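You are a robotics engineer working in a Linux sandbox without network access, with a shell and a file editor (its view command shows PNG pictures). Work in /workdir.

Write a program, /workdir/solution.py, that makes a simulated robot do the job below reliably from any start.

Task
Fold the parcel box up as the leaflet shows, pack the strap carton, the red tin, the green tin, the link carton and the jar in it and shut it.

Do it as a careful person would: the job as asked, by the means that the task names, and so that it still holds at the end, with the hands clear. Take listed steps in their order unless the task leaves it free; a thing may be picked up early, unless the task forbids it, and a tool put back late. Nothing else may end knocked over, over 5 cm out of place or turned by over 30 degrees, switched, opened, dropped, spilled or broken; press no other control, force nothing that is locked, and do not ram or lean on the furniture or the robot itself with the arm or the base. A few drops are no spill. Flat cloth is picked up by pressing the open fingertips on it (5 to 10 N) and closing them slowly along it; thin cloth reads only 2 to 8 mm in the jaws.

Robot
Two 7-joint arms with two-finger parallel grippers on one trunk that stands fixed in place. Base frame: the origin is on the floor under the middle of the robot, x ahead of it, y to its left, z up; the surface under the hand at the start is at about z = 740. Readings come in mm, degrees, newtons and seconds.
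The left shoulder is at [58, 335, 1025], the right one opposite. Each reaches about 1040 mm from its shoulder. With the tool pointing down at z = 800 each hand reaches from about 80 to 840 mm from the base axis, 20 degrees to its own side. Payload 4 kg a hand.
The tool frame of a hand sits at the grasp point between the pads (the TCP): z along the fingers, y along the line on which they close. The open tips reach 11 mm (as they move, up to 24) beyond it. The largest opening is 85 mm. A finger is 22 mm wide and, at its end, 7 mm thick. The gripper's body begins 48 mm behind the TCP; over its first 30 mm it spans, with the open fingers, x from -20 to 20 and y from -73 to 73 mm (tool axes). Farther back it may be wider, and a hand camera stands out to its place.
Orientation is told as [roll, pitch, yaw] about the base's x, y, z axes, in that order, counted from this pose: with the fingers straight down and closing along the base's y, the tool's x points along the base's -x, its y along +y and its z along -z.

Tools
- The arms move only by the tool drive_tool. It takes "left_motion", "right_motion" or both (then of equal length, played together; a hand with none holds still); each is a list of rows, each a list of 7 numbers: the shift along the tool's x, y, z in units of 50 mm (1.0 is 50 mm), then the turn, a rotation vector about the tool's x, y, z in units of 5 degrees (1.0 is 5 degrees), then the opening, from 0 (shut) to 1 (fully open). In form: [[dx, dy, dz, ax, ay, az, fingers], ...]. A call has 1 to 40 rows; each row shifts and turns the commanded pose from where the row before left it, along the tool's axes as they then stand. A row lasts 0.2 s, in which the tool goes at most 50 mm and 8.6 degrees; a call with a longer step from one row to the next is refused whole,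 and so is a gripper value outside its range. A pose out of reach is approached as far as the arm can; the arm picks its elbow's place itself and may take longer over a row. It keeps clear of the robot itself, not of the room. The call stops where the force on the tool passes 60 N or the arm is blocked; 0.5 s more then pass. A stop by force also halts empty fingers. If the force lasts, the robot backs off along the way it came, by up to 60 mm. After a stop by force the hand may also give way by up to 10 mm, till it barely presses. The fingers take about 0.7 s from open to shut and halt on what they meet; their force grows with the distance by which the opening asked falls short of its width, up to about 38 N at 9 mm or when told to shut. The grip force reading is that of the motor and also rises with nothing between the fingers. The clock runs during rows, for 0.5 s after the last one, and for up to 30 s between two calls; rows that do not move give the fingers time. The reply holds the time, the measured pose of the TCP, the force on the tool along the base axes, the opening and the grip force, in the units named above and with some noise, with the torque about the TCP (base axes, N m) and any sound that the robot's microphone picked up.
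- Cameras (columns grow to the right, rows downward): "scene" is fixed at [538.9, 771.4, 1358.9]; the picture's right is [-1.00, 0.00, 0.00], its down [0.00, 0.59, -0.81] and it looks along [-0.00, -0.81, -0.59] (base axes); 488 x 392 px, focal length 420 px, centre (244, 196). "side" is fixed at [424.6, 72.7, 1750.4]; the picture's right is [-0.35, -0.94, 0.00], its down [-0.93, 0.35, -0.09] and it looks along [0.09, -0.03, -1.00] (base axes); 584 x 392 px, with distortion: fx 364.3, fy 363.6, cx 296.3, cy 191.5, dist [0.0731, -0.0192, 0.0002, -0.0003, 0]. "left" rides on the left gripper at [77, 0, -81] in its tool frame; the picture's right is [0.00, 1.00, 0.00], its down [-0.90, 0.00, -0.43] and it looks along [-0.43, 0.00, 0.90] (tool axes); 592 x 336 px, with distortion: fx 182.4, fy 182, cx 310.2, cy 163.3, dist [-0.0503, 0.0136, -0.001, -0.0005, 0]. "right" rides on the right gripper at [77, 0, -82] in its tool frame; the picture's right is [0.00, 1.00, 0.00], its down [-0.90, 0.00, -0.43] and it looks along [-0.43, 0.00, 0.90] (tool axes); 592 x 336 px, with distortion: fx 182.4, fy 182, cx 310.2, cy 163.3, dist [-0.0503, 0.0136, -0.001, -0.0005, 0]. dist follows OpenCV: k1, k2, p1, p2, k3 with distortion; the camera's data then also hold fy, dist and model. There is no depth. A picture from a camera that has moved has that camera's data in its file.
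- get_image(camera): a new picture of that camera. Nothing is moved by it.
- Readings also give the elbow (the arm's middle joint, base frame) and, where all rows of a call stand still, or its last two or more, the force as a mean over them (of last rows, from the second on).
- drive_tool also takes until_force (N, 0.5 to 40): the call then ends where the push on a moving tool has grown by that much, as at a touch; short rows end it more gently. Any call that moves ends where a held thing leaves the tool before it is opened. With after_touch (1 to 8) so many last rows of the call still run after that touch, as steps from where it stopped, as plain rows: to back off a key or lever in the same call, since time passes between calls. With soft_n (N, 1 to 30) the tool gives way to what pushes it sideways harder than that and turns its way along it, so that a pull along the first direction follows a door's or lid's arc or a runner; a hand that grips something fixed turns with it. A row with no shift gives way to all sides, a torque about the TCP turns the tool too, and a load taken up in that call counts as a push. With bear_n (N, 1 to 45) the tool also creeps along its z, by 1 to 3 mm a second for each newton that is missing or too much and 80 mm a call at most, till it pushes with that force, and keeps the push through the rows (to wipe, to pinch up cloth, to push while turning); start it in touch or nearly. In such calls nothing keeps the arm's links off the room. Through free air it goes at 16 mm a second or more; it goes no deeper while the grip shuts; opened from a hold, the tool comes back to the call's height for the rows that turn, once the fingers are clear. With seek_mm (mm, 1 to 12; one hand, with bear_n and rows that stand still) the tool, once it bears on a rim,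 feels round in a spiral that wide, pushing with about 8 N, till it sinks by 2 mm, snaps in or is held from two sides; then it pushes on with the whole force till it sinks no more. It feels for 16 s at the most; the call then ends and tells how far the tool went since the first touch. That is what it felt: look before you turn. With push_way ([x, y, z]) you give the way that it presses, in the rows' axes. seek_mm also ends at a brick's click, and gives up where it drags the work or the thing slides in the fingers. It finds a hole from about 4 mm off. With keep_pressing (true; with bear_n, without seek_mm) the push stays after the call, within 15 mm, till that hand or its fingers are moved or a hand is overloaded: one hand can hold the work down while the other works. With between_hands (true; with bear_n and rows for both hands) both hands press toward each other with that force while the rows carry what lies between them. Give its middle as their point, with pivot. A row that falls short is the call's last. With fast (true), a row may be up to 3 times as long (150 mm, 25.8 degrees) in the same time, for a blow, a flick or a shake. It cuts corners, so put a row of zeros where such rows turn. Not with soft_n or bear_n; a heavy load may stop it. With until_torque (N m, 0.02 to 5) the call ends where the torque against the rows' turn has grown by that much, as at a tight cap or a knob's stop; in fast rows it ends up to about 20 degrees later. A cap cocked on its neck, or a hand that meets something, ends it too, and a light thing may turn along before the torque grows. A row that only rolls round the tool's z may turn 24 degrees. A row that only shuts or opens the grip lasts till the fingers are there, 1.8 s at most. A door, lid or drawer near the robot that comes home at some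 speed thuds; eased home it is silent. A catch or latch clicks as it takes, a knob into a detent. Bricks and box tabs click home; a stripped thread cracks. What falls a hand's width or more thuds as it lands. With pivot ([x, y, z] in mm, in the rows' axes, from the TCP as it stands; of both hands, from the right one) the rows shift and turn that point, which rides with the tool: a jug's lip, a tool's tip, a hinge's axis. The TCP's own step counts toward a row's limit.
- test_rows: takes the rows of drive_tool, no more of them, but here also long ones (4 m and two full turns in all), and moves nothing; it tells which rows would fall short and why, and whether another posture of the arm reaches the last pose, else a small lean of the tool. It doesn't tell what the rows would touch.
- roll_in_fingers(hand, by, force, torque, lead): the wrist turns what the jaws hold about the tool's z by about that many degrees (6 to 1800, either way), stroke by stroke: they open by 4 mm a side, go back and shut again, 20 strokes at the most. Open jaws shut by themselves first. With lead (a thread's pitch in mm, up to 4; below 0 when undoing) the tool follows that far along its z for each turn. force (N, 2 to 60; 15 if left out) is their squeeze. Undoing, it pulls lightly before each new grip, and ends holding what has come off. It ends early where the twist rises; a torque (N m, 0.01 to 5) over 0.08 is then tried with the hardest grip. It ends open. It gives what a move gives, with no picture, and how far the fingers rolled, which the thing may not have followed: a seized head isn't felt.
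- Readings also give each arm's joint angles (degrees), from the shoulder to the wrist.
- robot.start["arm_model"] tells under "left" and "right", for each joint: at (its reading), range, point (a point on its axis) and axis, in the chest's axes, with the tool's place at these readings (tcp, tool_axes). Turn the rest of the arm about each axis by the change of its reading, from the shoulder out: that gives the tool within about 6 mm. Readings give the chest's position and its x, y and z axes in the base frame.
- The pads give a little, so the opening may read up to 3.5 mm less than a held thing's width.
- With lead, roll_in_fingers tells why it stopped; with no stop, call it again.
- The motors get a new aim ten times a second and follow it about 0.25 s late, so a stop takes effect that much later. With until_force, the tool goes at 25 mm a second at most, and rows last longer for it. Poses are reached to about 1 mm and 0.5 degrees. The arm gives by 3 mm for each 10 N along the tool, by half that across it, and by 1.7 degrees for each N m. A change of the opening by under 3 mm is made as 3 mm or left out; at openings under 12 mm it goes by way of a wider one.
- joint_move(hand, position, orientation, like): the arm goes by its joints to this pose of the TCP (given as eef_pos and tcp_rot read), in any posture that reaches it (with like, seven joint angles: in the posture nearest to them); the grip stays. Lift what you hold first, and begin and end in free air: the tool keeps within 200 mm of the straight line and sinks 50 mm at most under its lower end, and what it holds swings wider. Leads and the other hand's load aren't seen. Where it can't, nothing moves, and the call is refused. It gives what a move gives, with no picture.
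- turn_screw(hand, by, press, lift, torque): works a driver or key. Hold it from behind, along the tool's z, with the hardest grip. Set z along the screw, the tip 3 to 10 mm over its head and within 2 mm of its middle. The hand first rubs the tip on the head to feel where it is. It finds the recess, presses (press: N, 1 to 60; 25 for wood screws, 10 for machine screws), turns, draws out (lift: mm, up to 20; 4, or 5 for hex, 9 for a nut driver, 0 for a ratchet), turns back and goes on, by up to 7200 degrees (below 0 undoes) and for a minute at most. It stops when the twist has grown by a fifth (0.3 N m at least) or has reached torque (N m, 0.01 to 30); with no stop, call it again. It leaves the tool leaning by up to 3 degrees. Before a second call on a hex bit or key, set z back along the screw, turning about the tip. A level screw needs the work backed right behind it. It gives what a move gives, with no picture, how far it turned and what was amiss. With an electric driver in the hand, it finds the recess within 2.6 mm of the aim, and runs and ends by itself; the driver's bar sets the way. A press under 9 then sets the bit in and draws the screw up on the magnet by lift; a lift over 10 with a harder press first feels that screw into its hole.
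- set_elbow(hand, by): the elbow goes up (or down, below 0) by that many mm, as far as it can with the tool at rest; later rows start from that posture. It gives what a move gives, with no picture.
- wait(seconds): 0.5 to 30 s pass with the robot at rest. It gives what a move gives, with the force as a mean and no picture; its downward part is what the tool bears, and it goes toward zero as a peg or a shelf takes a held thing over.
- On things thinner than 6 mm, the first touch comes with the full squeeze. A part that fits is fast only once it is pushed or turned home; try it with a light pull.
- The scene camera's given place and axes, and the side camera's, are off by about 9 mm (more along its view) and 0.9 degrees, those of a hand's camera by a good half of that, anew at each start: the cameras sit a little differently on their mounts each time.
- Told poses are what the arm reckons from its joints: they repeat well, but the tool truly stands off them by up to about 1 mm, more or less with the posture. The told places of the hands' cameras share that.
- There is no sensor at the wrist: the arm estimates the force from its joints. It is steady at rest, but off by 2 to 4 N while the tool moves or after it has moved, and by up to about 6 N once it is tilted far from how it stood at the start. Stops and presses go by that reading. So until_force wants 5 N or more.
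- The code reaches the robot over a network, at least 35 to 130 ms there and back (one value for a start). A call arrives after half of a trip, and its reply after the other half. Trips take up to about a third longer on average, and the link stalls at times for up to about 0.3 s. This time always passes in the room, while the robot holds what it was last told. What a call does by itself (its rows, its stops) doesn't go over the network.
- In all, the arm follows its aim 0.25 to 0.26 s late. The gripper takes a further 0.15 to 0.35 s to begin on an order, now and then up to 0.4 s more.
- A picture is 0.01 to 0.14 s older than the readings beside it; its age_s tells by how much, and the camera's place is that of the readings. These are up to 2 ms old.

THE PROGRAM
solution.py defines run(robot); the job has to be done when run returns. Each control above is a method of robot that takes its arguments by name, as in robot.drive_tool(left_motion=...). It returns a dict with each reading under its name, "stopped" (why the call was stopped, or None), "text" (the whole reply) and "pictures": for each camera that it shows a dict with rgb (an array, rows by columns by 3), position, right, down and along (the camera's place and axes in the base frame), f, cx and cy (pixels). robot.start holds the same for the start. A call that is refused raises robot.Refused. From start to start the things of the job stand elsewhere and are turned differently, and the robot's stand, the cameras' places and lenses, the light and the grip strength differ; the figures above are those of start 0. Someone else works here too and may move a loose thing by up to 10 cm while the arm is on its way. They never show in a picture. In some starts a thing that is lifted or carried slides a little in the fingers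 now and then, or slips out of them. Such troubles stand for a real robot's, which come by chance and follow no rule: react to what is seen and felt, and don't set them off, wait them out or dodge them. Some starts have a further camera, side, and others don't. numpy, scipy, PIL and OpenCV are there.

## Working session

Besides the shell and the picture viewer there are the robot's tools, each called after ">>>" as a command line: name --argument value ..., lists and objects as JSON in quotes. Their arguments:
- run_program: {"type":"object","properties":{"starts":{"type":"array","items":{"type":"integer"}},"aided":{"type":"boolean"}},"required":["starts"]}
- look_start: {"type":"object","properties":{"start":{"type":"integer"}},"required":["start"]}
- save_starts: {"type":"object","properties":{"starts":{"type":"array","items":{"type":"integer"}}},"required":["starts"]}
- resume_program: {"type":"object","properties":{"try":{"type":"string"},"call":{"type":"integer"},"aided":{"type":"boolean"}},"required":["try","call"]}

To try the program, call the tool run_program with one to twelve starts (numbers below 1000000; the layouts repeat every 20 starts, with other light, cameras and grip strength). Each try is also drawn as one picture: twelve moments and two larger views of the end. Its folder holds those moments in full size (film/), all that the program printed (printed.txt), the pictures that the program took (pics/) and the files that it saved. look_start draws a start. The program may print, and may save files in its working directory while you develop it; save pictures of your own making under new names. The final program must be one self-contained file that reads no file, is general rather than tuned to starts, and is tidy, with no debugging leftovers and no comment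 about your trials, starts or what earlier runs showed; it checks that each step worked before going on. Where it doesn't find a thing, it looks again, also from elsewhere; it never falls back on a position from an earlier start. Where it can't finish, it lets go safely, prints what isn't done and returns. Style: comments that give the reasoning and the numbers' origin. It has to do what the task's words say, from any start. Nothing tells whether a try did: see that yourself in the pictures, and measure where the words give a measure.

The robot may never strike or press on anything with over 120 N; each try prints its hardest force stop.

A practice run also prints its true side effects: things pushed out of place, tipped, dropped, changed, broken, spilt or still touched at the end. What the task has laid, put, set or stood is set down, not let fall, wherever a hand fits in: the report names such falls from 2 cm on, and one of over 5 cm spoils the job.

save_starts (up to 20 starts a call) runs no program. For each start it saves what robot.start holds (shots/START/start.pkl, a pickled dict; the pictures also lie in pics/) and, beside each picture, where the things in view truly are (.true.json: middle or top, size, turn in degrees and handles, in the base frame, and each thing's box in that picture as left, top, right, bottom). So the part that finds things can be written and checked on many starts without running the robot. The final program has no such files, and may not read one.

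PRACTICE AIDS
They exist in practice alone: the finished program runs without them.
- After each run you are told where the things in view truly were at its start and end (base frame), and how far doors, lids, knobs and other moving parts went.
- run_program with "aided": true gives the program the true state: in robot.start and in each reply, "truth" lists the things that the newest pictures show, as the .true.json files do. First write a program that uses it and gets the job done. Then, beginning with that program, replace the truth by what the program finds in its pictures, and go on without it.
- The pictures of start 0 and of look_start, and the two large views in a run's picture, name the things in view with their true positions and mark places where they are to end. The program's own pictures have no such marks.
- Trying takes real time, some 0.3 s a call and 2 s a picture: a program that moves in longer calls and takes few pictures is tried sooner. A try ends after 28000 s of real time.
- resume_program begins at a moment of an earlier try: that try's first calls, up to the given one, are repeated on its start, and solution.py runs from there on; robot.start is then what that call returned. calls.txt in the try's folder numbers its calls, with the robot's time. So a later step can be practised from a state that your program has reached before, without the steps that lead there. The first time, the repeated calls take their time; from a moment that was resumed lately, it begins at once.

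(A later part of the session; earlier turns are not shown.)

View /workdir/w/a.png

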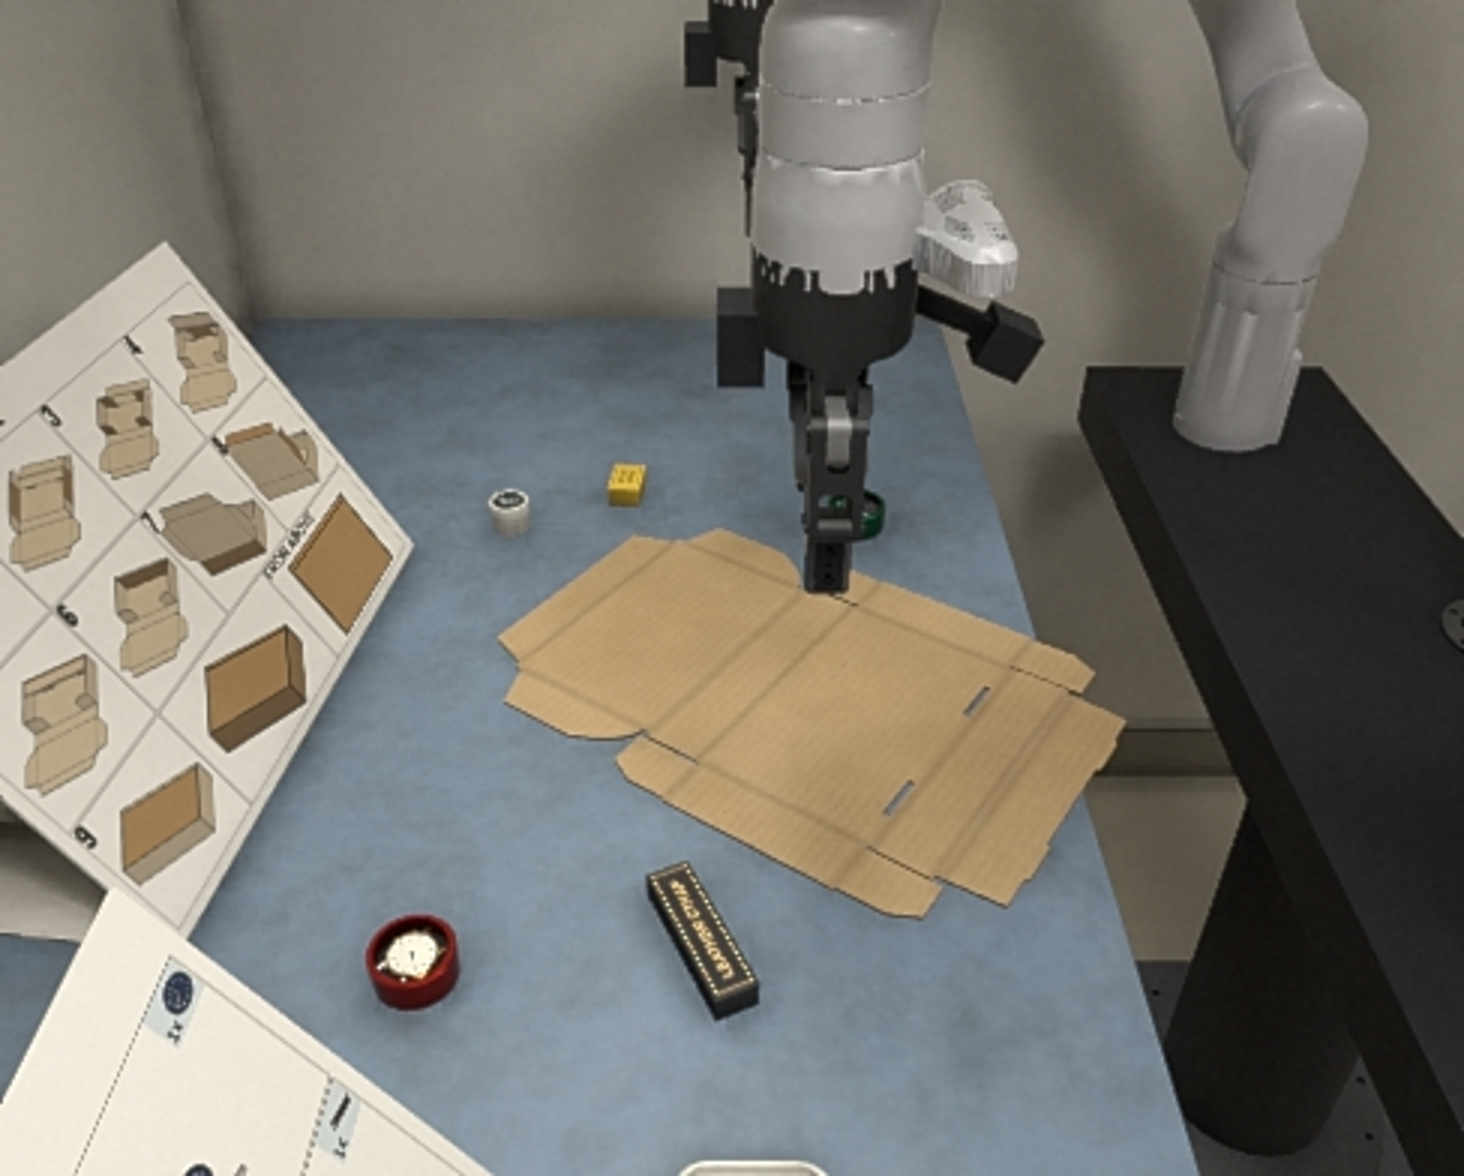

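View /workdir/w/b.png

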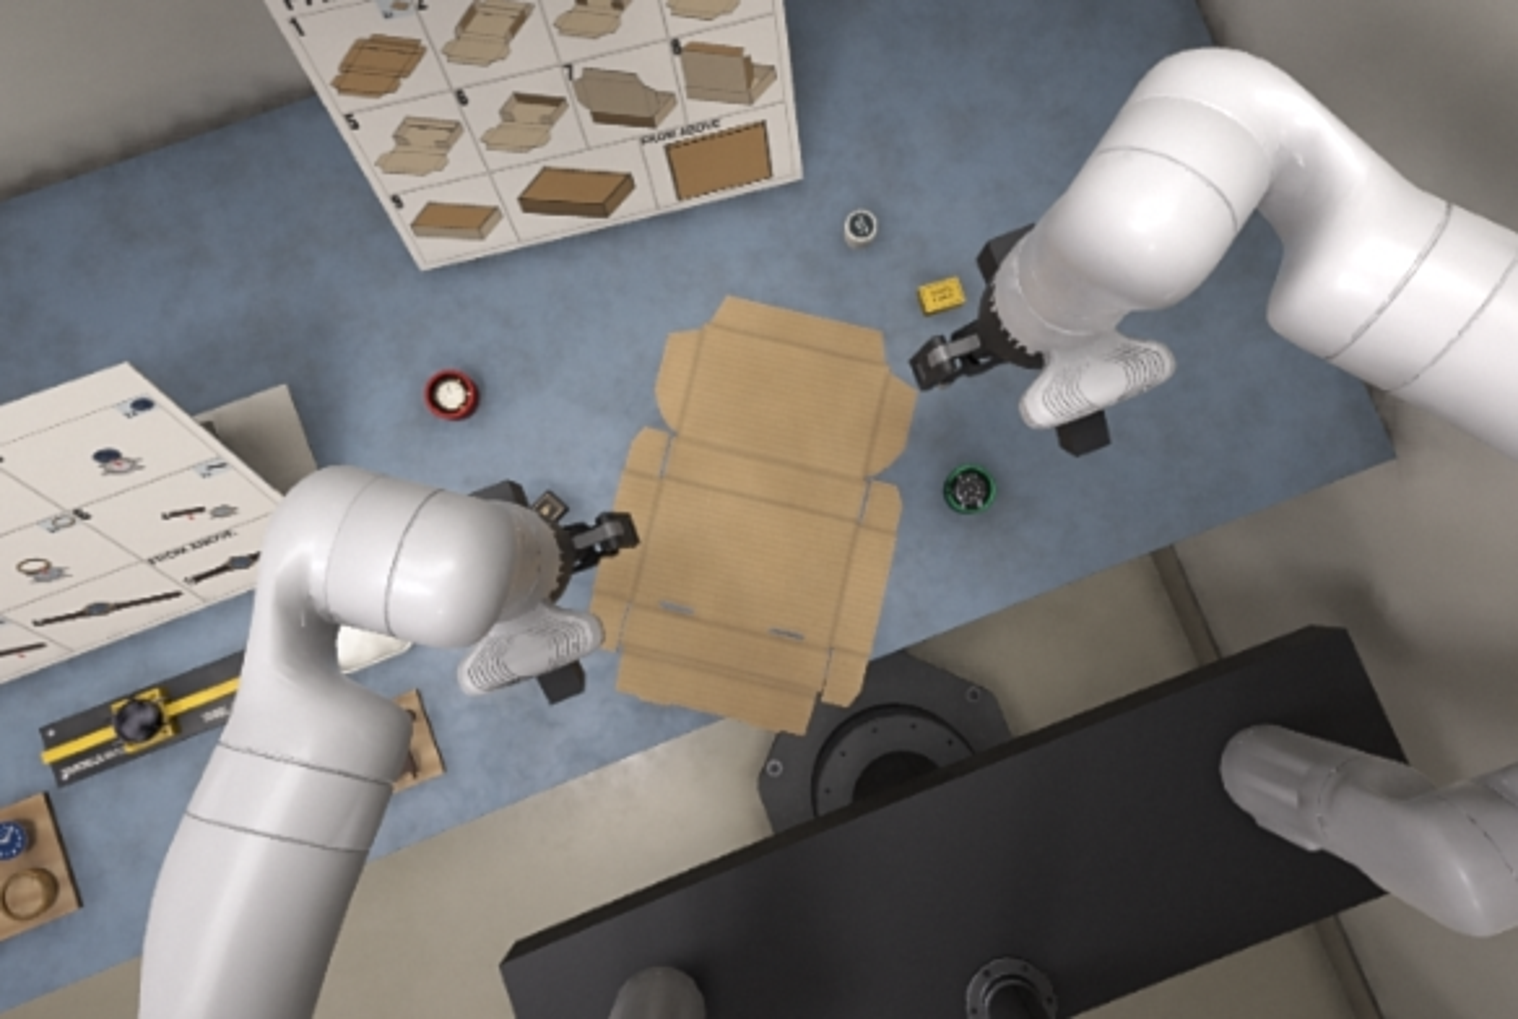

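View /workdir/w/c.png

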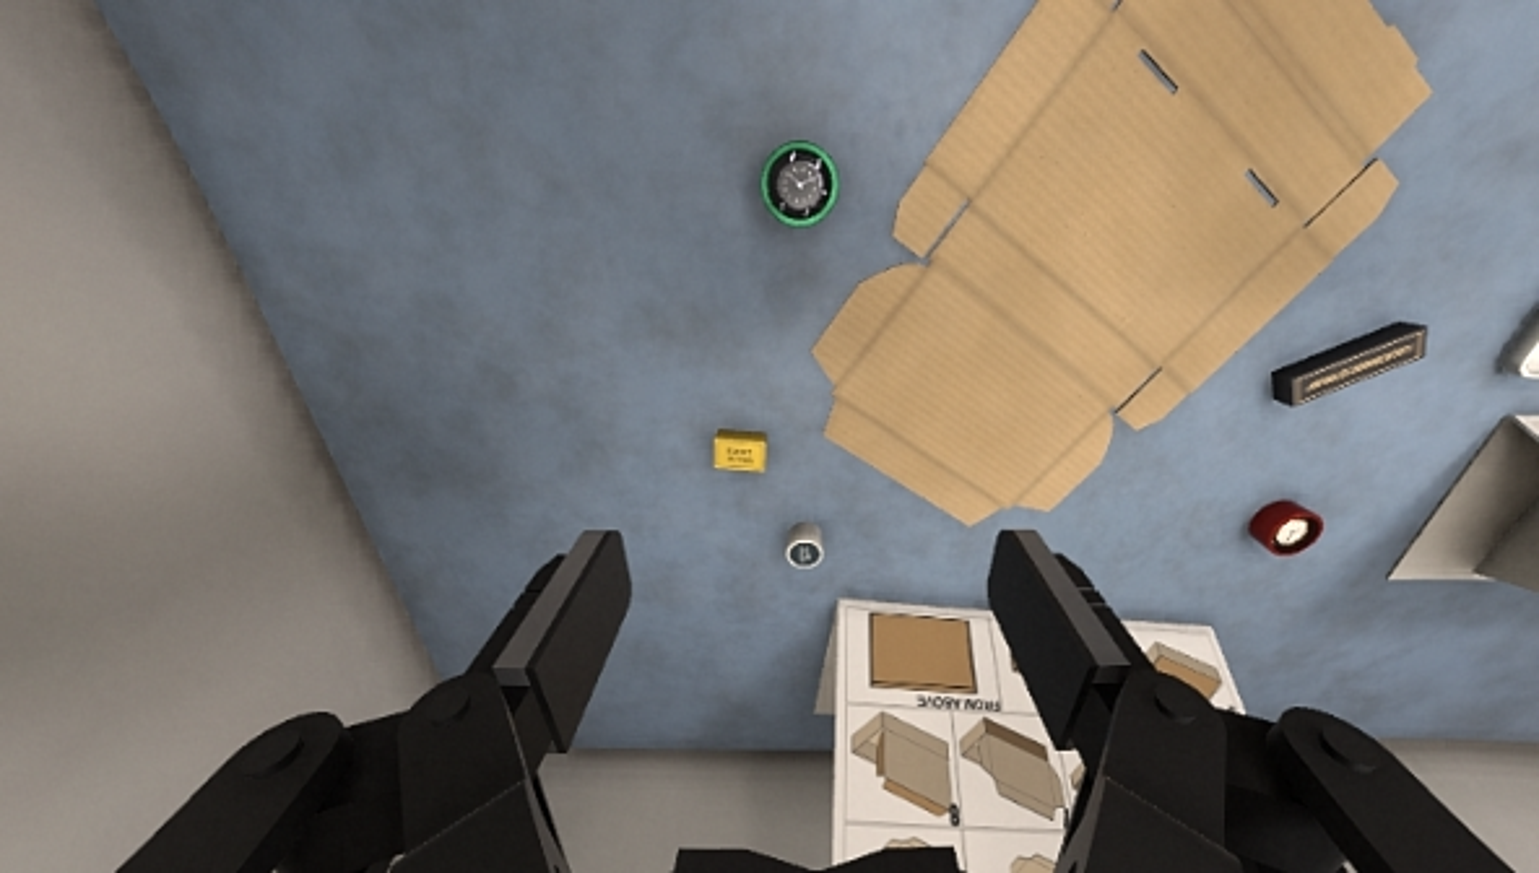

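```bash
cd /workdir; cat > w/t.py <<'E'
import json,glob,pickle
for s in range(20):
    th={}
    for f in glob.glob(f'shots/{s}/pics/*.true.json'):
        for t in json.load(open(f))['things']:
            th[t['name']]=t
    d=pickle.load(open(f'shots/{s}/start.pkl','rb'))
    print('== ',s,list(d['pictures']),d['left_eef_pos'],d['right_eef_pos'],d['chest position'], d['chest axes'][0])
    for n,t in th.items():
        if 'moves' not in t: print('   ',n,t.get('centre',t.get('top')),t['size'],t['yaw'])
    print('   ',[n[11:] for n,t in th.items() if 'moves' in t])
E
python3 w/t.py
python3 - <<'E'
from PIL import Image
for c,w,h in (('scene',488,392),('side',584,392)):
  for part in range(2):
    M=Image.new('RGB',(w*3 if c=='side' else w*4,h*4 if c=='side' else h*3))
    for i in range(10):
        s=part*10+i
        try: im=Image.open(f'/workdir/shots/{s}/pics/000_{c}.png')
        except: continue
        n=3 if c=='side' else 4
        M.paste(im,((i%n)*w,(i//n)*h))
    M.save(f'/workdir/w/all_{c}{part}.png')
E
```

```text
==  0 ['scene', 'right', 'left', 'side'] [494.9, 224.6, 998.5] [521.5, -152.9, 1031.3] [0.2, -0.1, 1024.8] [1.0, 0.0004, 0.0]
    parcel box [448.0, 89.0, 741.0] [213.0, 138.0, 3.0] -124.0
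    strap carton [559.0, 292.0, 749.0] [100.0, 28.0, 19.0] -64.0
    parcel box inside [449.0, 88.0, 743.0] [186.0, 101.0] -124.0
    red tin [723.0, 312.0, 752.0] [51.0, 51.0, 24.0] -42.0
    green tin [434.0, -157.0, 752.0] [51.0, 51.0, 24.0] 77.0
    link carton [637.0, -208.0, 749.0] [42.0, 28.0, 19.0] -95.0
    jar [735.0, -154.0, 754.0] [33.0, 33.0, 28.0] 5.0
    ['left side', 'left front ear', 'left back ear', 'right lid wing', 'front wall', 'wall top', 'inner wall', 'right back ear', 'back wall']
==  1 ['scene', 'right', 'left', 'side'] [375.3, 29.9, 1022.3] [459.6, -426.2, 1081.9] [-0.1, -0.0, 1024.9] [1.0, 0.0, 0.0]
    parcel box [499.0, -126.0, 741.0] [213.0, 138.0, 3.0] 68.0
    strap carton [643.0, 75.0, 749.0] [100.0, 28.0, 19.0] 33.0
    parcel box inside [497.0, -125.0, 743.0] [186.0, 101.0] 68.0
    red tin [400.0, 125.0, 752.0] [51.0, 51.0, 24.0] 15.0
    green tin [313.0, -398.0, 752.0] [51.0, 51.0, 24.0] -61.0
    link carton [452.0, -329.0, 749.0] [42.0, 28.0, 19.0] 171.0
    jar [335.0, -295.0, 754.0] [33.0, 33.0, 28.0] 106.0
    ['right lid wing', 'right back ear', 'lid', 'back wall', 'lid flap', 'right side', 'left lid wing', 'left back ear', 'left front ear']
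==  2 ['scene', 'right', 'left', 'side'] [506.0, 198.4, 983.3] [478.8, -256.8, 999.0] [-0.0, 0.1, 1024.7] [1.0, 0.0, 0.0]
    parcel box [509.0, 23.0, 741.0] [213.0, 138.0, 3.0] -74.0
    strap carton [637.0, 303.0, 749.0] [100.0, 28.0, 19.0] -151.0
    parcel box inside [510.0, 23.0, 743.0] [186.0, 101.0] -74.0
    red tin [532.0, 242.0, 752.0] [51.0, 51.0, 24.0] -88.0
    green tin [499.0, -276.0, 752.0] [51.0, 51.0, 24.0] -107.0
    link carton [689.0, -167.0, 749.0] [42.0, 28.0, 19.0] 116.0
    jar [600.0, -259.0, 754.0] [33.0, 33.0, 28.0] 49.0
    ['left back ear', 'left side', 'left lid wing', 'left front ear', 'right front ear', 'back wall', 'right side', 'lid', 'front wall']
==  3 ['scene', 'right', 'left', 'side'] [448.9, 100.0, 1075.9] [487.5, -240.3, 1014.7] [0.2, -0.0, 1024.8] [1.0, 0.0004, 0.0]
    parcel box [578.0, -27.0, 741.0] [213.0, 138.0, 3.0] 100.0
    strap carton [599.0, 208.0, 749.0] [100.0, 28.0, 19.0] -149.0
    parcel box inside [576.0, -27.0, 743.0] [186.0, 101.0] 100.0
    red tin [420.0, 139.0, 752.0] [51.0, 51.0, 24.0] -112.0
    green tin [562.0, -354.0, 752.0] [51.0, 51.0, 24.0] 89.0
    link carton [462.0, -320.0, 749.0] [42.0, 28.0, 19.0] 40.0
    jar [753.0, -165.0, 754.0] [33.0, 33.0, 28.0] -96.0
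    ['left back ear', 'left lid wing', 'left side', 'right back ear', 'back wall', 'lid', 'right lid wing', 'right side', 'left front ear']
==  4 ['scene', 'right', 'left', 'side'] [450.7, 94.7, 1064.2] [493.0, -228.8, 1056.8] [0.1, 0.0, 1024.9] [1.0, 0.0004, 0.0]
    parcel box [461.0, -7.0, 741.0] [213.0, 138.0, 3.0] -124.0
    strap carton [652.0, 202.0, 749.0] [100.0, 28.0, 19.0] 143.0
    parcel box inside [462.0, -8.0, 743.0] [186.0, 101.0] -124.0
    red tin [421.0, 213.0, 752.0] [51.0, 51.0, 24.0] 105.0
    green tin [431.0, -277.0, 752.0] [51.0, 51.0, 24.0] -168.0
    link carton [523.0, -330.0, 749.0] [42.0, 28.0, 19.0] -83.0
    jar [696.0, -241.0, 754.0] [33.0, 33.0, 28.0] -1.0
    ['right lid wing', 'right back ear', 'left front ear', 'front wall', 'left side', 'wall top', 'inner wall', 'right side', 'lid']
==  5 ['scene', 'right', 'left', 'side'] [536.2, 87.1, 1007.6] [503.6, -363.1, 999.6] [0.1, -0.1, 1024.7] [1.0, 0.0004, 0.0]
    parcel box [444.0, -42.0, 741.0] [213.0, 138.0, 3.0] -102.0
    strap carton [380.0, 196.0, 749.0] [100.0, 28.0, 19.0] -115.0
    parcel box inside [446.0, -42.0, 743.0] [186.0, 101.0] -102.0
    red tin [611.0, 256.0, 752.0] [51.0, 51.0, 24.0] -151.0
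    green tin [448.0, -223.0, 752.0] [51.0, 51.0, 24.0] 117.0
    link carton [684.0, -258.0, 749.0] [42.0, 28.0, 19.0] -71.0
    jar [435.0, -393.0, 754.0] [33.0, 33.0, 28.0] 143.0
    ['left back ear', 'left side', 'left lid wing', 'back wall', 'left front ear', 'right back ear', 'right lid wing', 'lid', 'right side']
==  6 ['scene', 'right', 'left', 'side'] [517.3, 165.1, 1011.5] [502.0, -208.1, 976.0] [-0.0, 0.0, 1024.7] [1.0, 0.0004, 0.0]
    parcel box [563.0, 31.0, 741.0] [213.0, 138.0, 3.0] 79.0
    strap carton [450.0, 246.0, 749.0] [100.0, 28.0, 19.0] 0.0
    parcel box inside [561.0, 31.0, 743.0] [186.0, 101.0] 79.0
    red tin [409.0, 323.0, 752.0] [51.0, 51.0, 24.0] -65.0
    green tin [378.0, -143.0, 752.0] [51.0, 51.0, 24.0] -48.0
    link carton [483.0, -293.0, 749.0] [42.0, 28.0, 19.0] -151.0
    jar [547.0, -228.0, 754.0] [33.0, 33.0, 28.0] 143.0
    ['left side', 'right back ear', 'left back ear', 'right side', 'left front ear', 'right lid wing', 'back wall', 'left lid wing', 'lid']
==  7 ['scene', 'right', 'left', 'side'] [529.8, 121.5, 985.2] [472.1, -268.8, 1001.4] [0.1, 0.0, 1024.8] [1.0, 0.0, 0.0]
    parcel box [565.0, -55.0, 741.0] [213.0, 138.0, 3.0] 83.0
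    strap carton [576.0, 240.0, 749.0] [100.0, 28.0, 19.0] 97.0
    parcel box inside [564.0, -55.0, 743.0] [186.0, 101.0] 83.0
    red tin [447.0, 220.0, 752.0] [51.0, 51.0, 24.0] -68.0
    green tin [468.0, -247.0, 752.0] [51.0, 51.0, 24.0] 31.0
    link carton [745.0, -194.0, 749.0] [42.0, 28.0, 19.0] 52.0
    jar [549.0, -268.0, 754.0] [33.0, 33.0, 28.0] -35.0
    ['right back ear', 'right side', 'right lid wing', 'left back ear', 'left side', 'right front ear', 'back wall', 'left lid wing', 'left front ear']
==  8 ['scene', 'right', 'left', 'side'] [453.8, 77.2, 1051.0] [579.8, -508.3, 984.1] [-0.0, 0.0, 1024.7] [1.0, 0.0004, 0.0]
    parcel box [423.0, -93.0, 741.0] [213.0, 138.0, 3.0] -55.0
    strap carton [392.0, 163.0, 749.0] [100.0, 28.0, 19.0] 155.0
    parcel box inside [424.0, -92.0, 743.0] [186.0, 101.0] -55.0
    red tin [272.0, 211.0, 752.0] [51.0, 51.0, 24.0] -159.0
    green tin [402.0, -343.0, 752.0] [51.0, 51.0, 24.0] -135.0
    link carton [627.0, -255.0, 749.0] [42.0, 28.0, 19.0] -65.0
    jar [266.0, -309.0, 754.0] [33.0, 33.0, 28.0] 168.0
    ['left back ear', 'left lid wing', 'left side', 'back wall', 'lid', 'lid flap', 'left front ear', 'right front ear', 'front wall']
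==  9 ['scene', 'right', 'left', 'side'] [439.2, 137.5, 1075.1] [527.9, -338.7, 1018.2] [-0.2, -0.0, 1024.7] [1.0, 0.0004, 0.0]
    parcel box [530.0, -82.0, 741.0] [213.0, 138.0, 3.0] -82.0
    strap carton [523.0, 156.0, 749.0] [100.0, 28.0, 19.0] -24.0
    parcel box inside [532.0, -81.0, 743.0] [186.0, 101.0] -82.0
    red tin [448.0, 247.0, 752.0] [51.0, 51.0, 24.0] 150.0
    green tin [567.0, -266.0, 752.0] [51.0, 51.0, 24.0] 78.0
    link carton [550.0, -365.0, 749.0] [42.0, 28.0, 19.0] 2.0
    jar [739.0, -259.0, 754.0] [33.0, 33.0, 28.0] -162.0
    ['right side', 'right front ear', 'right back ear', 'left front ear', 'left side', 'right lid wing', 'front wall', 'left back ear', 'wall top']
==  10 ['scene', 'right', 'left', 'side'] [495.8, 222.3, 1042.5] [499.1, -335.1, 983.9] [0.0, -0.2, 1024.7] [1.0, 0.0, 0.0]
    parcel box [355.0, 38.0, 741.0] [213.0, 138.0, 3.0] -120.0
    strap carton [539.0, 252.0, 749.0] [100.0, 28.0, 19.0] -106.0
    parcel box inside [356.0, 37.0, 743.0] [186.0, 101.0] -120.0
    red tin [262.0, 233.0, 752.0] [51.0, 51.0, 24.0] 27.0
    green tin [445.0, -305.0, 752.0] [51.0, 51.0, 24.0] 179.0
    link carton [365.0, -318.0, 749.0] [42.0, 28.0, 19.0] 174.0
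    jar [378.0, -204.0, 754.0] [33.0, 33.0, 28.0] -26.0
    ['right lid wing', 'left side', 'left back ear', 'left front ear', 'right back ear', 'lid flap', 'left lid wing', 'lid', 'back wall']
==  11 ['scene', 'right', 'left', 'side'] [441.7, 128.6, 1065.7] [502.6, -291.9, 1016.1] [0.0, -0.2, 1024.9] [1.0, 0.0, 0.0]
    parcel box [403.0, -50.0, 741.0] [213.0, 138.0, 3.0] -83.0
    strap carton [607.0, 264.0, 749.0] [100.0, 28.0, 19.0] -27.0
    parcel box inside [405.0, -50.0, 743.0] [186.0, 101.0] -83.0
    red tin [355.0, 199.0, 752.0] [51.0, 51.0, 24.0] -120.0
    green tin [524.0, -319.0, 752.0] [51.0, 51.0, 24.0] 33.0
    link carton [449.0, -342.0, 749.0] [42.0, 28.0, 19.0] 2.0
    jar [585.0, -223.0, 754.0] [33.0, 33.0, 28.0] 131.0
    ['right back ear', 'right side', 'right lid wing', 'left back ear', 'left side', 'right front ear', 'left lid wing', 'left front ear', 'back wall']
==  12 ['scene', 'right', 'left', 'side'] [443.4, 121.6, 1078.1] [464.6, -282.5, 1029.4] [0.0, 0.0, 1024.8] [1.0, 0.0004, 0.0]
    parcel box [468.0, -69.0, 741.0] [213.0, 138.0, 3.0] -103.0
    strap carton [521.0, 269.0, 749.0] [100.0, 28.0, 19.0] -131.0
    parcel box inside [470.0, -69.0, 743.0] [186.0, 101.0] -103.0
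    red tin [356.0, 176.0, 752.0] [51.0, 51.0, 24.0] 164.0
    green tin [452.0, -285.0, 752.0] [51.0, 51.0, 24.0] -26.0
    link carton [545.0, -327.0, 749.0] [42.0, 28.0, 19.0] 117.0
    jar [733.0, -258.0, 754.0] [33.0, 33.0, 28.0] 27.0
    ['right back ear', 'right side', 'right front ear', 'right lid wing', 'left front ear', 'left side', 'back wall', 'left back ear', 'lid']
==  13 ['scene', 'right', 'left', 'side'] [482.3, 251.8, 1055.9] [506.2, -198.6, 1022.6] [-0.1, 0.2, 1024.8] [1.0, 0.0, 0.0]
    parcel box [447.0, 91.0, 741.0] [213.0, 138.0, 3.0] -106.0
    strap carton [429.0, 341.0, 749.0] [100.0, 28.0, 19.0] 60.0
    parcel box inside [449.0, 91.0, 743.0] [186.0, 101.0] -106.0
    red tin [657.0, 237.0, 752.0] [51.0, 51.0, 24.0] -70.0
    green tin [421.0, -152.0, 752.0] [51.0, 51.0, 24.0] 57.0
    link carton [337.0, -172.0, 749.0] [42.0, 28.0, 19.0] -34.0
    jar [465.0, -226.0, 754.0] [33.0, 33.0, 28.0] 37.0
    ['right back ear', 'left side', 'right lid wing', 'left front ear', 'left back ear', 'right side', 'front wall', 'back wall', 'wall top']
==  14 ['scene', 'right', 'left', 'side'] [525.2, 140.1, 1009.4] [461.6, -286.8, 1050.7] [0.0, 0.0, 1024.6] [1.0, 0.0004, 0.0]
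    parcel box [450.0, 6.0, 741.0] [213.0, 138.0, 3.0] -77.0
    strap carton [335.0, 326.0, 749.0] [100.0, 28.0, 19.0] 93.0
    parcel box inside [452.0, 7.0, 743.0] [186.0, 101.0] -77.0
    red tin [504.0, 238.0, 752.0] [51.0, 51.0, 24.0] -92.0
    green tin [542.0, -335.0, 752.0] [51.0, 51.0, 24.0] -51.0
    link carton [437.0, -252.0, 749.0] [42.0, 28.0, 19.0] -9.0
    jar [436.0, -362.0, 754.0] [33.0, 33.0, 28.0] -96.0
    ['left back ear', 'left lid wing', 'left side', 'back wall', 'lid', 'lid flap', 'left front ear', 'front wall', 'right front ear']
==  15 ['scene', 'right', 'left', 'side'] [461.8, 287.3, 1038.2] [430.7, -161.5, 1076.9] [-0.1, -0.1, 1024.9] [1.0, 0.0, 0.0]
    parcel box [437.0, 56.0, 741.0] [213.0, 138.0, 3.0] -95.0
    strap carton [599.0, 277.0, 749.0] [100.0, 28.0, 19.0] -159.0
    parcel box inside [439.0, 56.0, 743.0] [186.0, 101.0] -95.0
    red tin [541.0, 365.0, 752.0] [51.0, 51.0, 24.0] 39.0
    green tin [501.0, -251.0, 752.0] [51.0, 51.0, 24.0] 12.0
    link carton [364.0, -200.0, 749.0] [42.0, 28.0, 19.0] -8.0
    jar [454.0, -135.0, 754.0] [33.0, 33.0, 28.0] 7.0
    dish [480.0, 475.0, 747.0] [90.0, 80.0, 14.0] -90.0
    tail strap [377.0, 511.0, 759.0] [114.0, 21.0, 4.0] -90.0
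    ['left side', 'left back ear', 'left front ear', 'right side', 'right back ear', 'right front ear', 'left lid wing']
==  16 ['scene', 'right', 'left', 'side'] [376.0, 6.2, 1047.4] [451.1, -436.0, 1079.6] [0.1, 0.1, 1024.8] [1.0, 0.0, 0.0]
    parcel box [396.0, -111.0, 741.0] [213.0, 138.0, 3.0] -93.0
    strap carton [593.0, 120.0, 749.0] [100.0, 28.0, 19.0] -16.0
    parcel box inside [398.0, -111.0, 743.0] [186.0, 101.0] -93.0
    red tin [323.0, 144.0, 752.0] [51.0, 51.0, 24.0] -86.0
    green tin [393.0, -338.0, 752.0] [51.0, 51.0, 24.0] 118.0
    link carton [449.0, -463.0, 749.0] [42.0, 28.0, 19.0] -152.0
    jar [320.0, -365.0, 754.0] [33.0, 33.0, 28.0] -18.0
    ['left side', 'left front ear', 'left back ear', 'front wall', 'wall top', 'inner wall', 'back wall', 'left lid wing', 'lid']
==  17 ['scene', 'right', 'left', 'side'] [507.6, 193.3, 1040.8] [497.0, -219.1, 1019.4] [0.1, -0.1, 1024.8] [1.0, 0.0, 0.0]
    parcel box [428.0, 11.0, 741.0] [213.0, 138.0, 3.0] -94.0
    strap carton [389.0, 269.0, 749.0] [100.0, 28.0, 19.0] -45.0
    parcel box inside [430.0, 10.0, 743.0] [186.0, 101.0] -94.0
    red tin [250.0, 263.0, 752.0] [51.0, 51.0, 24.0] -135.0
    green tin [291.0, -189.0, 752.0] [51.0, 51.0, 24.0] 27.0
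    link carton [473.0, -269.0, 749.0] [42.0, 28.0, 19.0] -45.0
    jar [443.0, -204.0, 754.0] [33.0, 33.0, 28.0] -139.0
    ['right back ear', 'left back ear', 'right side', 'left side', 'right lid wing', 'left lid wing', 'right front ear', 'left front ear', 'back wall']
==  18 ['scene', 'right', 'left', 'side'] [519.8, 160.4, 1024.4] [489.4, -236.5, 995.6] [-0.1, 0.0, 1024.9] [1.0, 0.0004, 0.0]
    parcel box [413.0, 12.0, 741.0] [213.0, 138.0, 3.0] -94.0
    strap carton [520.0, 236.0, 749.0] [100.0, 28.0, 19.0] 150.0
    parcel box inside [415.0, 12.0, 743.0] [186.0, 101.0] -94.0
    red tin [411.0, 252.0, 752.0] [51.0, 51.0, 24.0] 150.0
    green tin [400.0, -180.0, 752.0] [51.0, 51.0, 24.0] -93.0
    link carton [390.0, -287.0, 749.0] [42.0, 28.0, 19.0] -56.0
    jar [548.0, -195.0, 754.0] [33.0, 33.0, 28.0] 113.0
    ['right back ear', 'left back ear', 'right side', 'right lid wing', 'left lid wing', 'left side', 'back wall', 'lid', 'right front ear']
==  19 ['scene', 'right', 'left', 'side'] [376.0, 2.0, 973.6] [460.2, -426.2, 1037.2] [-0.0, -0.1, 1024.6] [1.0, 0.0, 0.0]
    parcel box [435.0, -126.0, 741.0] [213.0, 138.0, 3.0] -79.0
    strap carton [691.0, 123.0, 749.0] [100.0, 28.0, 19.0] 96.0
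    parcel box inside [437.0, -125.0, 743.0] [186.0, 101.0] -79.0
    red tin [548.0, 149.0, 752.0] [51.0, 51.0, 24.0] 99.0
    green tin [593.0, -340.0, 752.0] [51.0, 51.0, 24.0] 118.0
    link carton [448.0, -445.0, 749.0] [42.0, 28.0, 19.0] -126.0
    jar [512.0, -373.0, 754.0] [33.0, 33.0, 28.0] 35.0
    ['left side', 'left front ear', 'left back ear', 'front wall', 'wall top', 'inner wall', 'back wall', 'left lid wing', 'lid']
```

View /workdir/w/all_scene0.png

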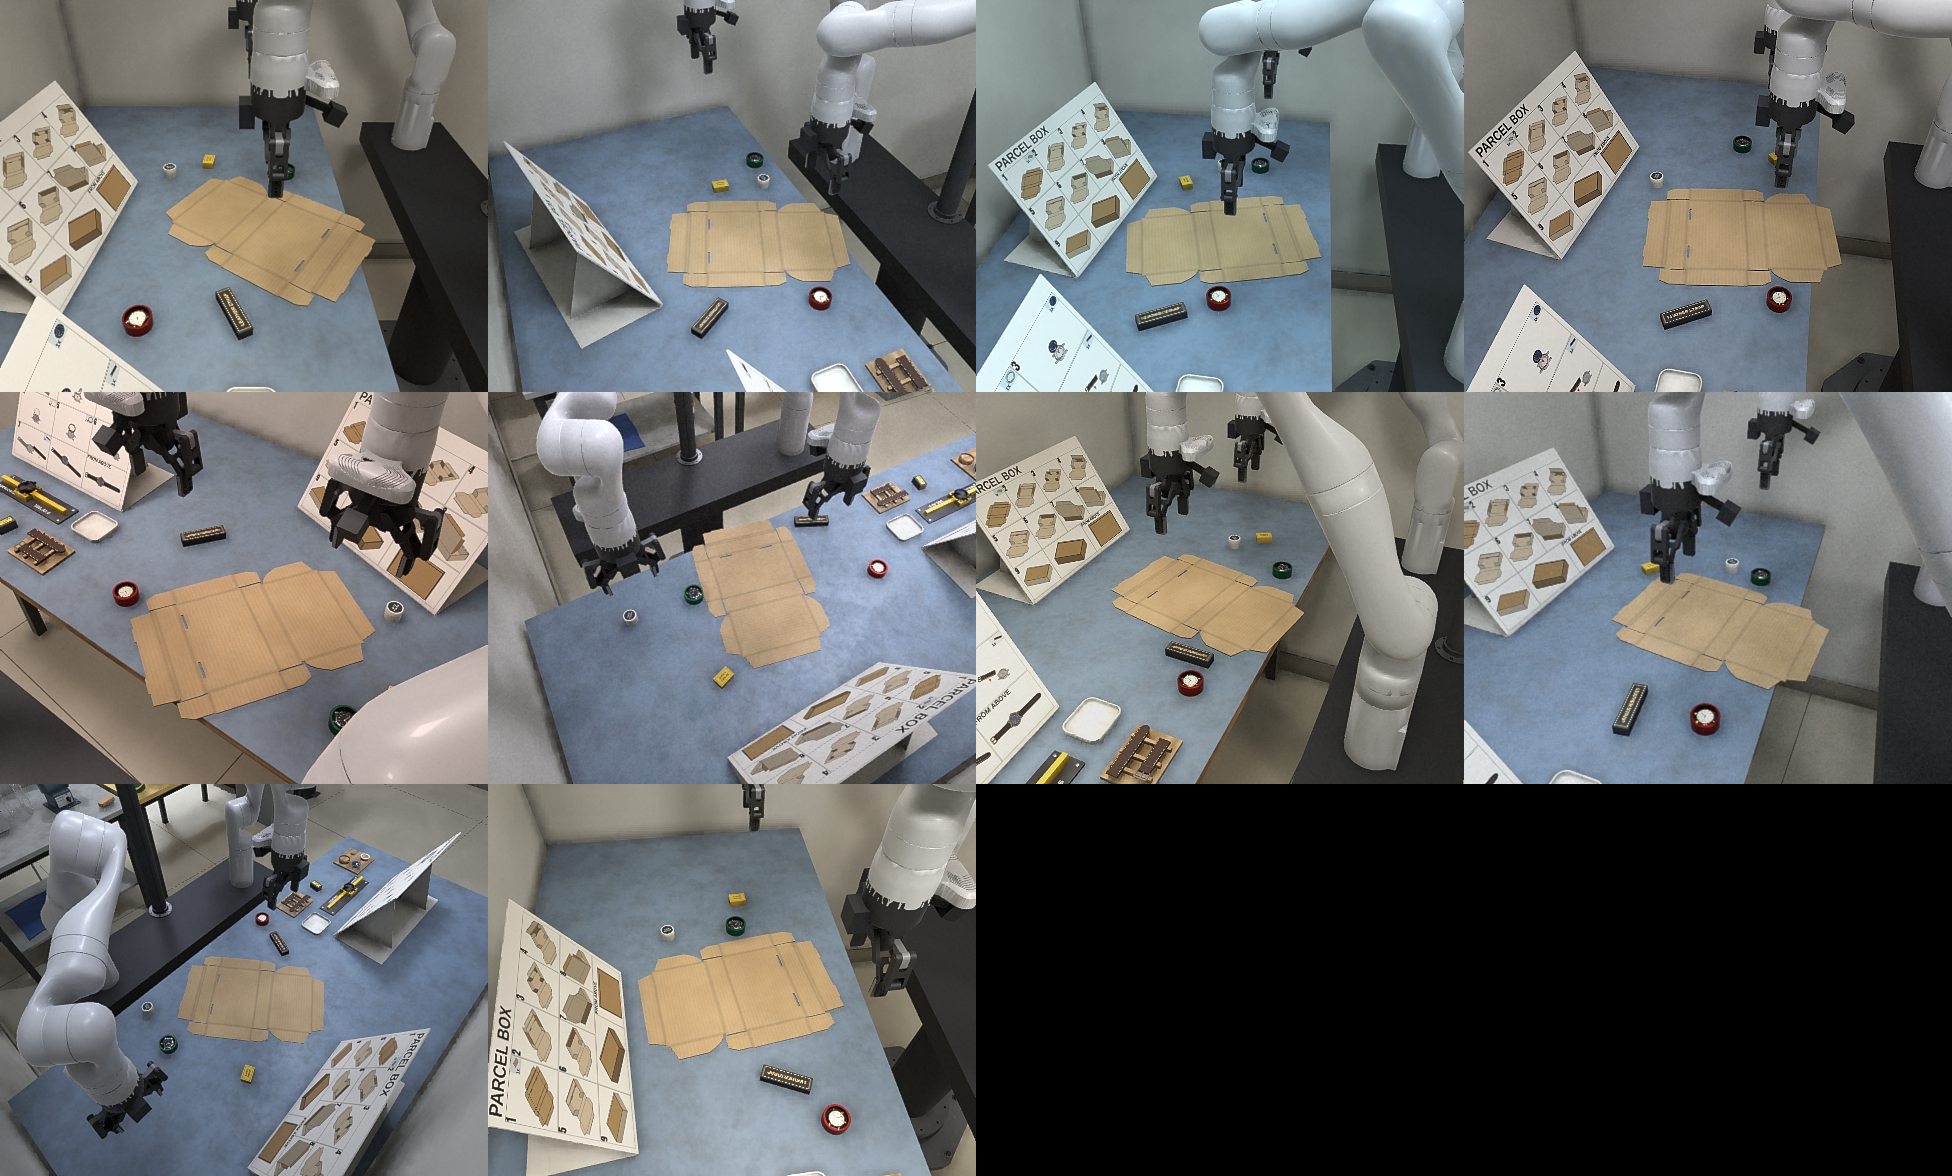

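View /workdir/w/all_scene1.png

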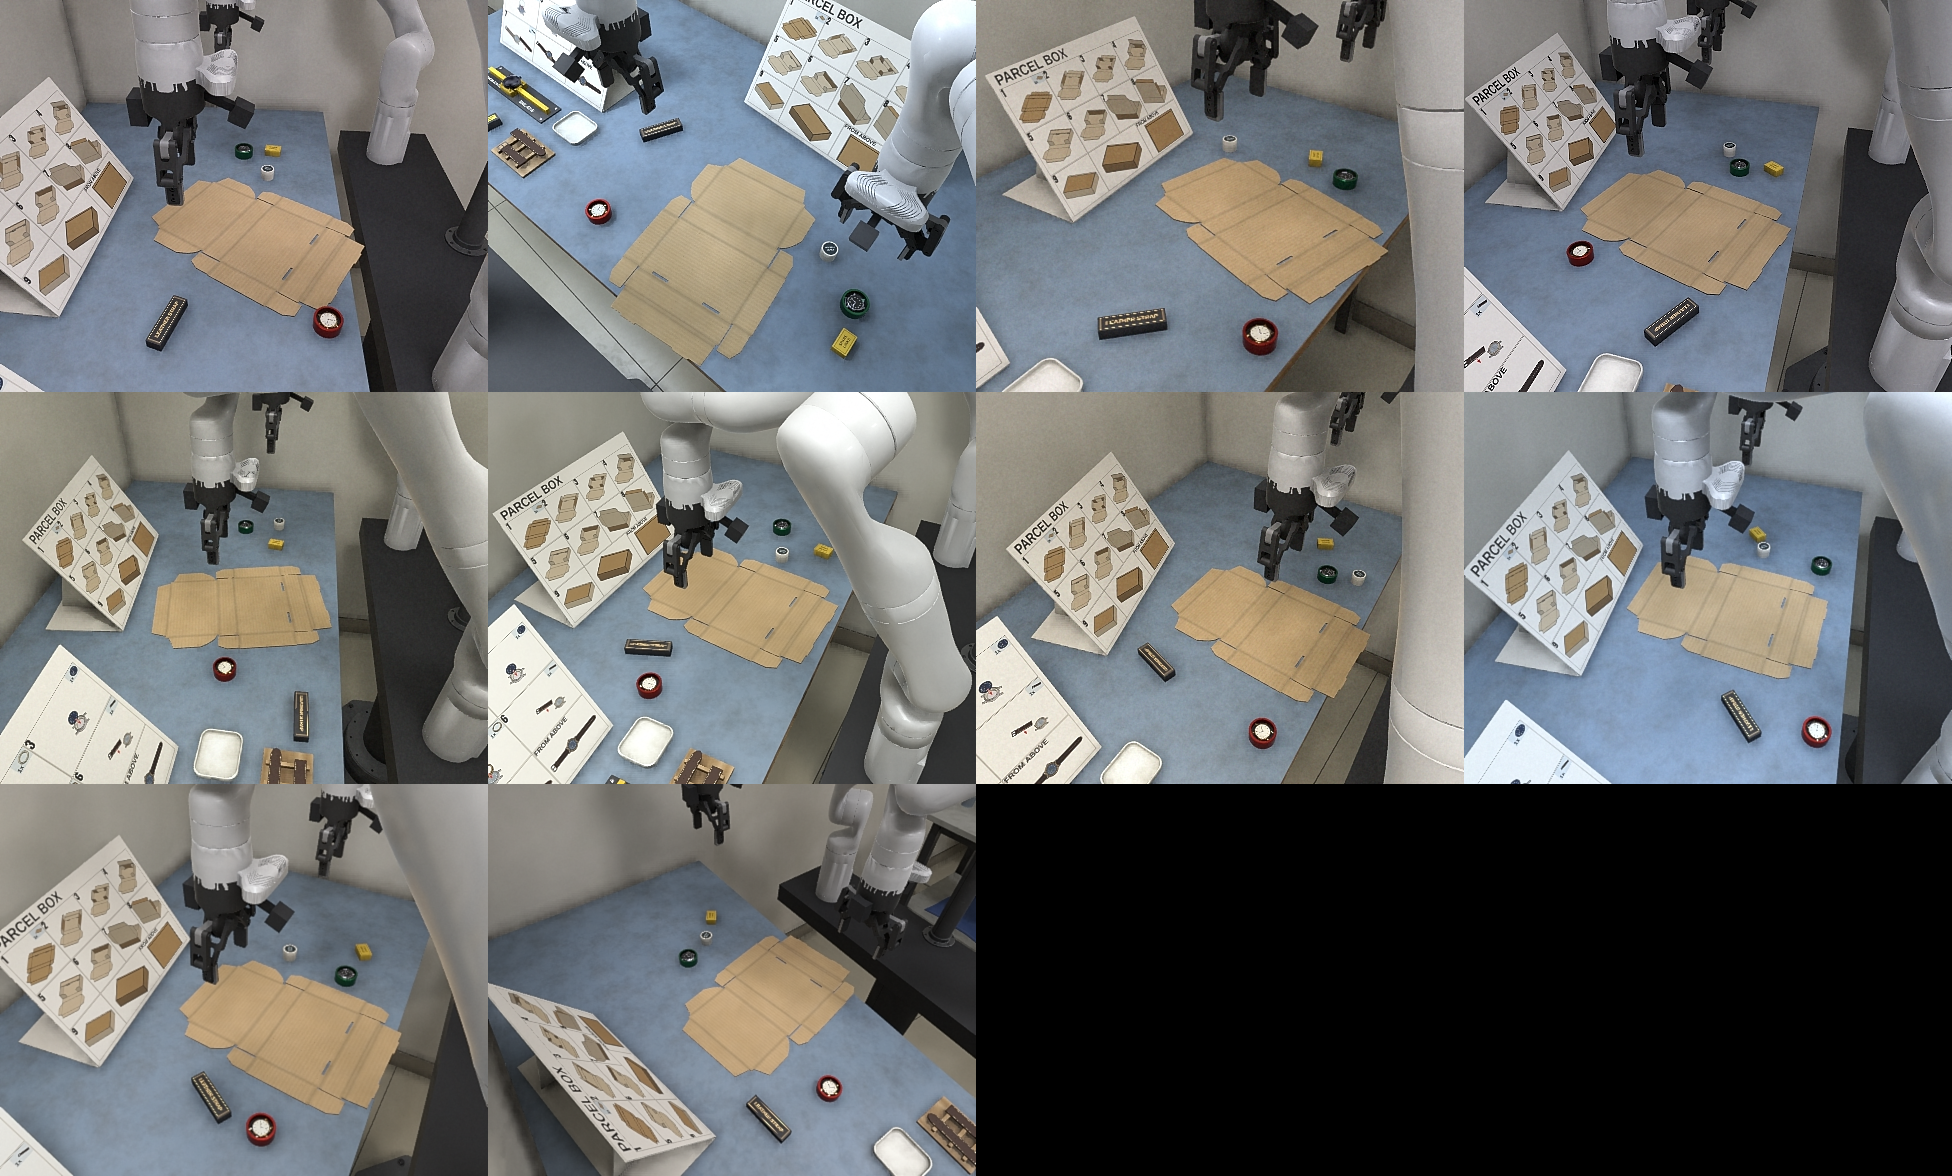

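```bash
cd /workdir; cat > w/t2.py <<'E'
import json,glob,pickle,numpy as np,collections
acc=collections.defaultdict(list)
for s in range(20):
    th={}
    for f in glob.glob(f'shots/{s}/pics/*.true.json'):
        for t in json.load(open(f))['things']:
            th[t['name']]=t
    b=th['parcel box']; c=np.array(b['centre']); a=np.radians(b['yaw'])
    R=np.array([[np.cos(a),-np.sin(a),0],[np.sin(a),np.cos(a),0],[0,0,1]])
    for n,t in th.items():
        if 'moves' in t:
            h=t.get('handles',[[np.nan]*3])[0]
            acc[n].append(np.r_[(np.array(t['centre'])-c)@R,(np.array(t['pivot'])-c)@R,np.array(t['axis'])@R,(np.array(h)-c)@R,t['now'],t['shut_open']])
        elif n=='parcel box inside': acc[n].append(np.r_[(np.array(t['top'])-c)@R])
np.set_printoptions(precision=1,suppress=True,linewidth=200)
for n,v in acc.items(): print(n[11:].ljust(16),len(v),np.mean(v,0))
E
python3 w/t2.py
cat > solution.py <<'E'
import numpy as np
from PIL import Image
def run(robot):
    print([m for m in dir(robot) if not m.startswith('_')])
    import json
    print(json.dumps(robot.start.get('truth'))[:300])
    r=robot.joint_move(hand='right',position=[720,-10,960],orientation=[0,-35,0])
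    print(r['text'])
    r=robot.get_image(camera='right')
    print(r['text'])
    r=robot.joint_move(hand='right',position=[800,30,960],orientation=[0,-35,0])
    r=robot.get_image(camera='right')
    r=robot.drive_tool(right_motion=[[0,0,0,0,0,0,0]]*4)
    print(r['text'], list(r['pictures']))
    r=robot.drive_tool(right_motion=[[0,0,0,0,0,0,0.4]]*4)
    print(r['text'], list(r['pictures']))
E
```

```text
inside           20 [-0.1  1.8  2. ]
left side        19 [-128.1    0.4    0.  -106.5    0.5    0.     0.     1.     0.     nan    nan    nan    0.    90.     0. ]
left front ear   19 [-128.1  -92.6    0.  -129.   -65.4    0.    -1.     0.     0.  -119.3 -113.4    0.     0.    90.     0. ]
left back ear    19 [-127.8   90.4    0.  -128.8   66.2    0.     1.    -0.     0.  -119.   108.6    0.     0.    90.     0. ]
right lid wing   14 [118.6 178.9   0.  102.4 176.2   0.   -0.   -1.    0.  129.5 188.4   0.    0.   90.    0. ]
front wall       9 [ -0.2 -90.9   0.   -0.3 -69.1   0.   -1.    0.    0.    nan   nan   nan   0.   90.    0. ]
wall top         6 [  -0.5 -115.5    0.    -0.5 -112.1    0.    -1.     0.     0.     nan    nan    nan    0.    90.     0. ]
inner wall       4 [  -0.1 -139.7    0.     0.1 -119.     0.    -1.     0.     0.    -0.5 -153.1    0.     0.    90.     0. ]
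right back ear   15 [128.1  90.    0.  128.9  65.3   0.    1.   -0.    0.  124.1 107.9   0.    0.   90.    0. ]
back wall        17 [ 0.1 90.9  0.   0.1 69.1  0.   1.  -0.   0.   nan  nan  nan  0.  90.   0. ]
lid              13 [  0.1 176.3   0.    0.1 112.2   0.    1.   -0.    0.    nan   nan   nan   0.   90.    0. ]
lid flap         4 [  0.2 257.3   0.    0.2 240.3   0.    1.   -0.    0.    0.  267.3   0.    0.   90.    0. ]
right side       14 [128.   -0.2   0.  106.4  -0.1   0.   -0.   -1.    0.    nan   nan   nan   0.   90.    0. ]
left lid wing    15 [-118.   179.2    0.  -101.7  176.7    0.     0.     1.     0.  -128.8  188.8    0.     0.    90.     0. ]
right front ear  10 [ 127.6  -93.1    0.   128.4  -65.9    0.    -1.     0.     0.   123.5 -113.9    0.     0.    90.     0. ]
```

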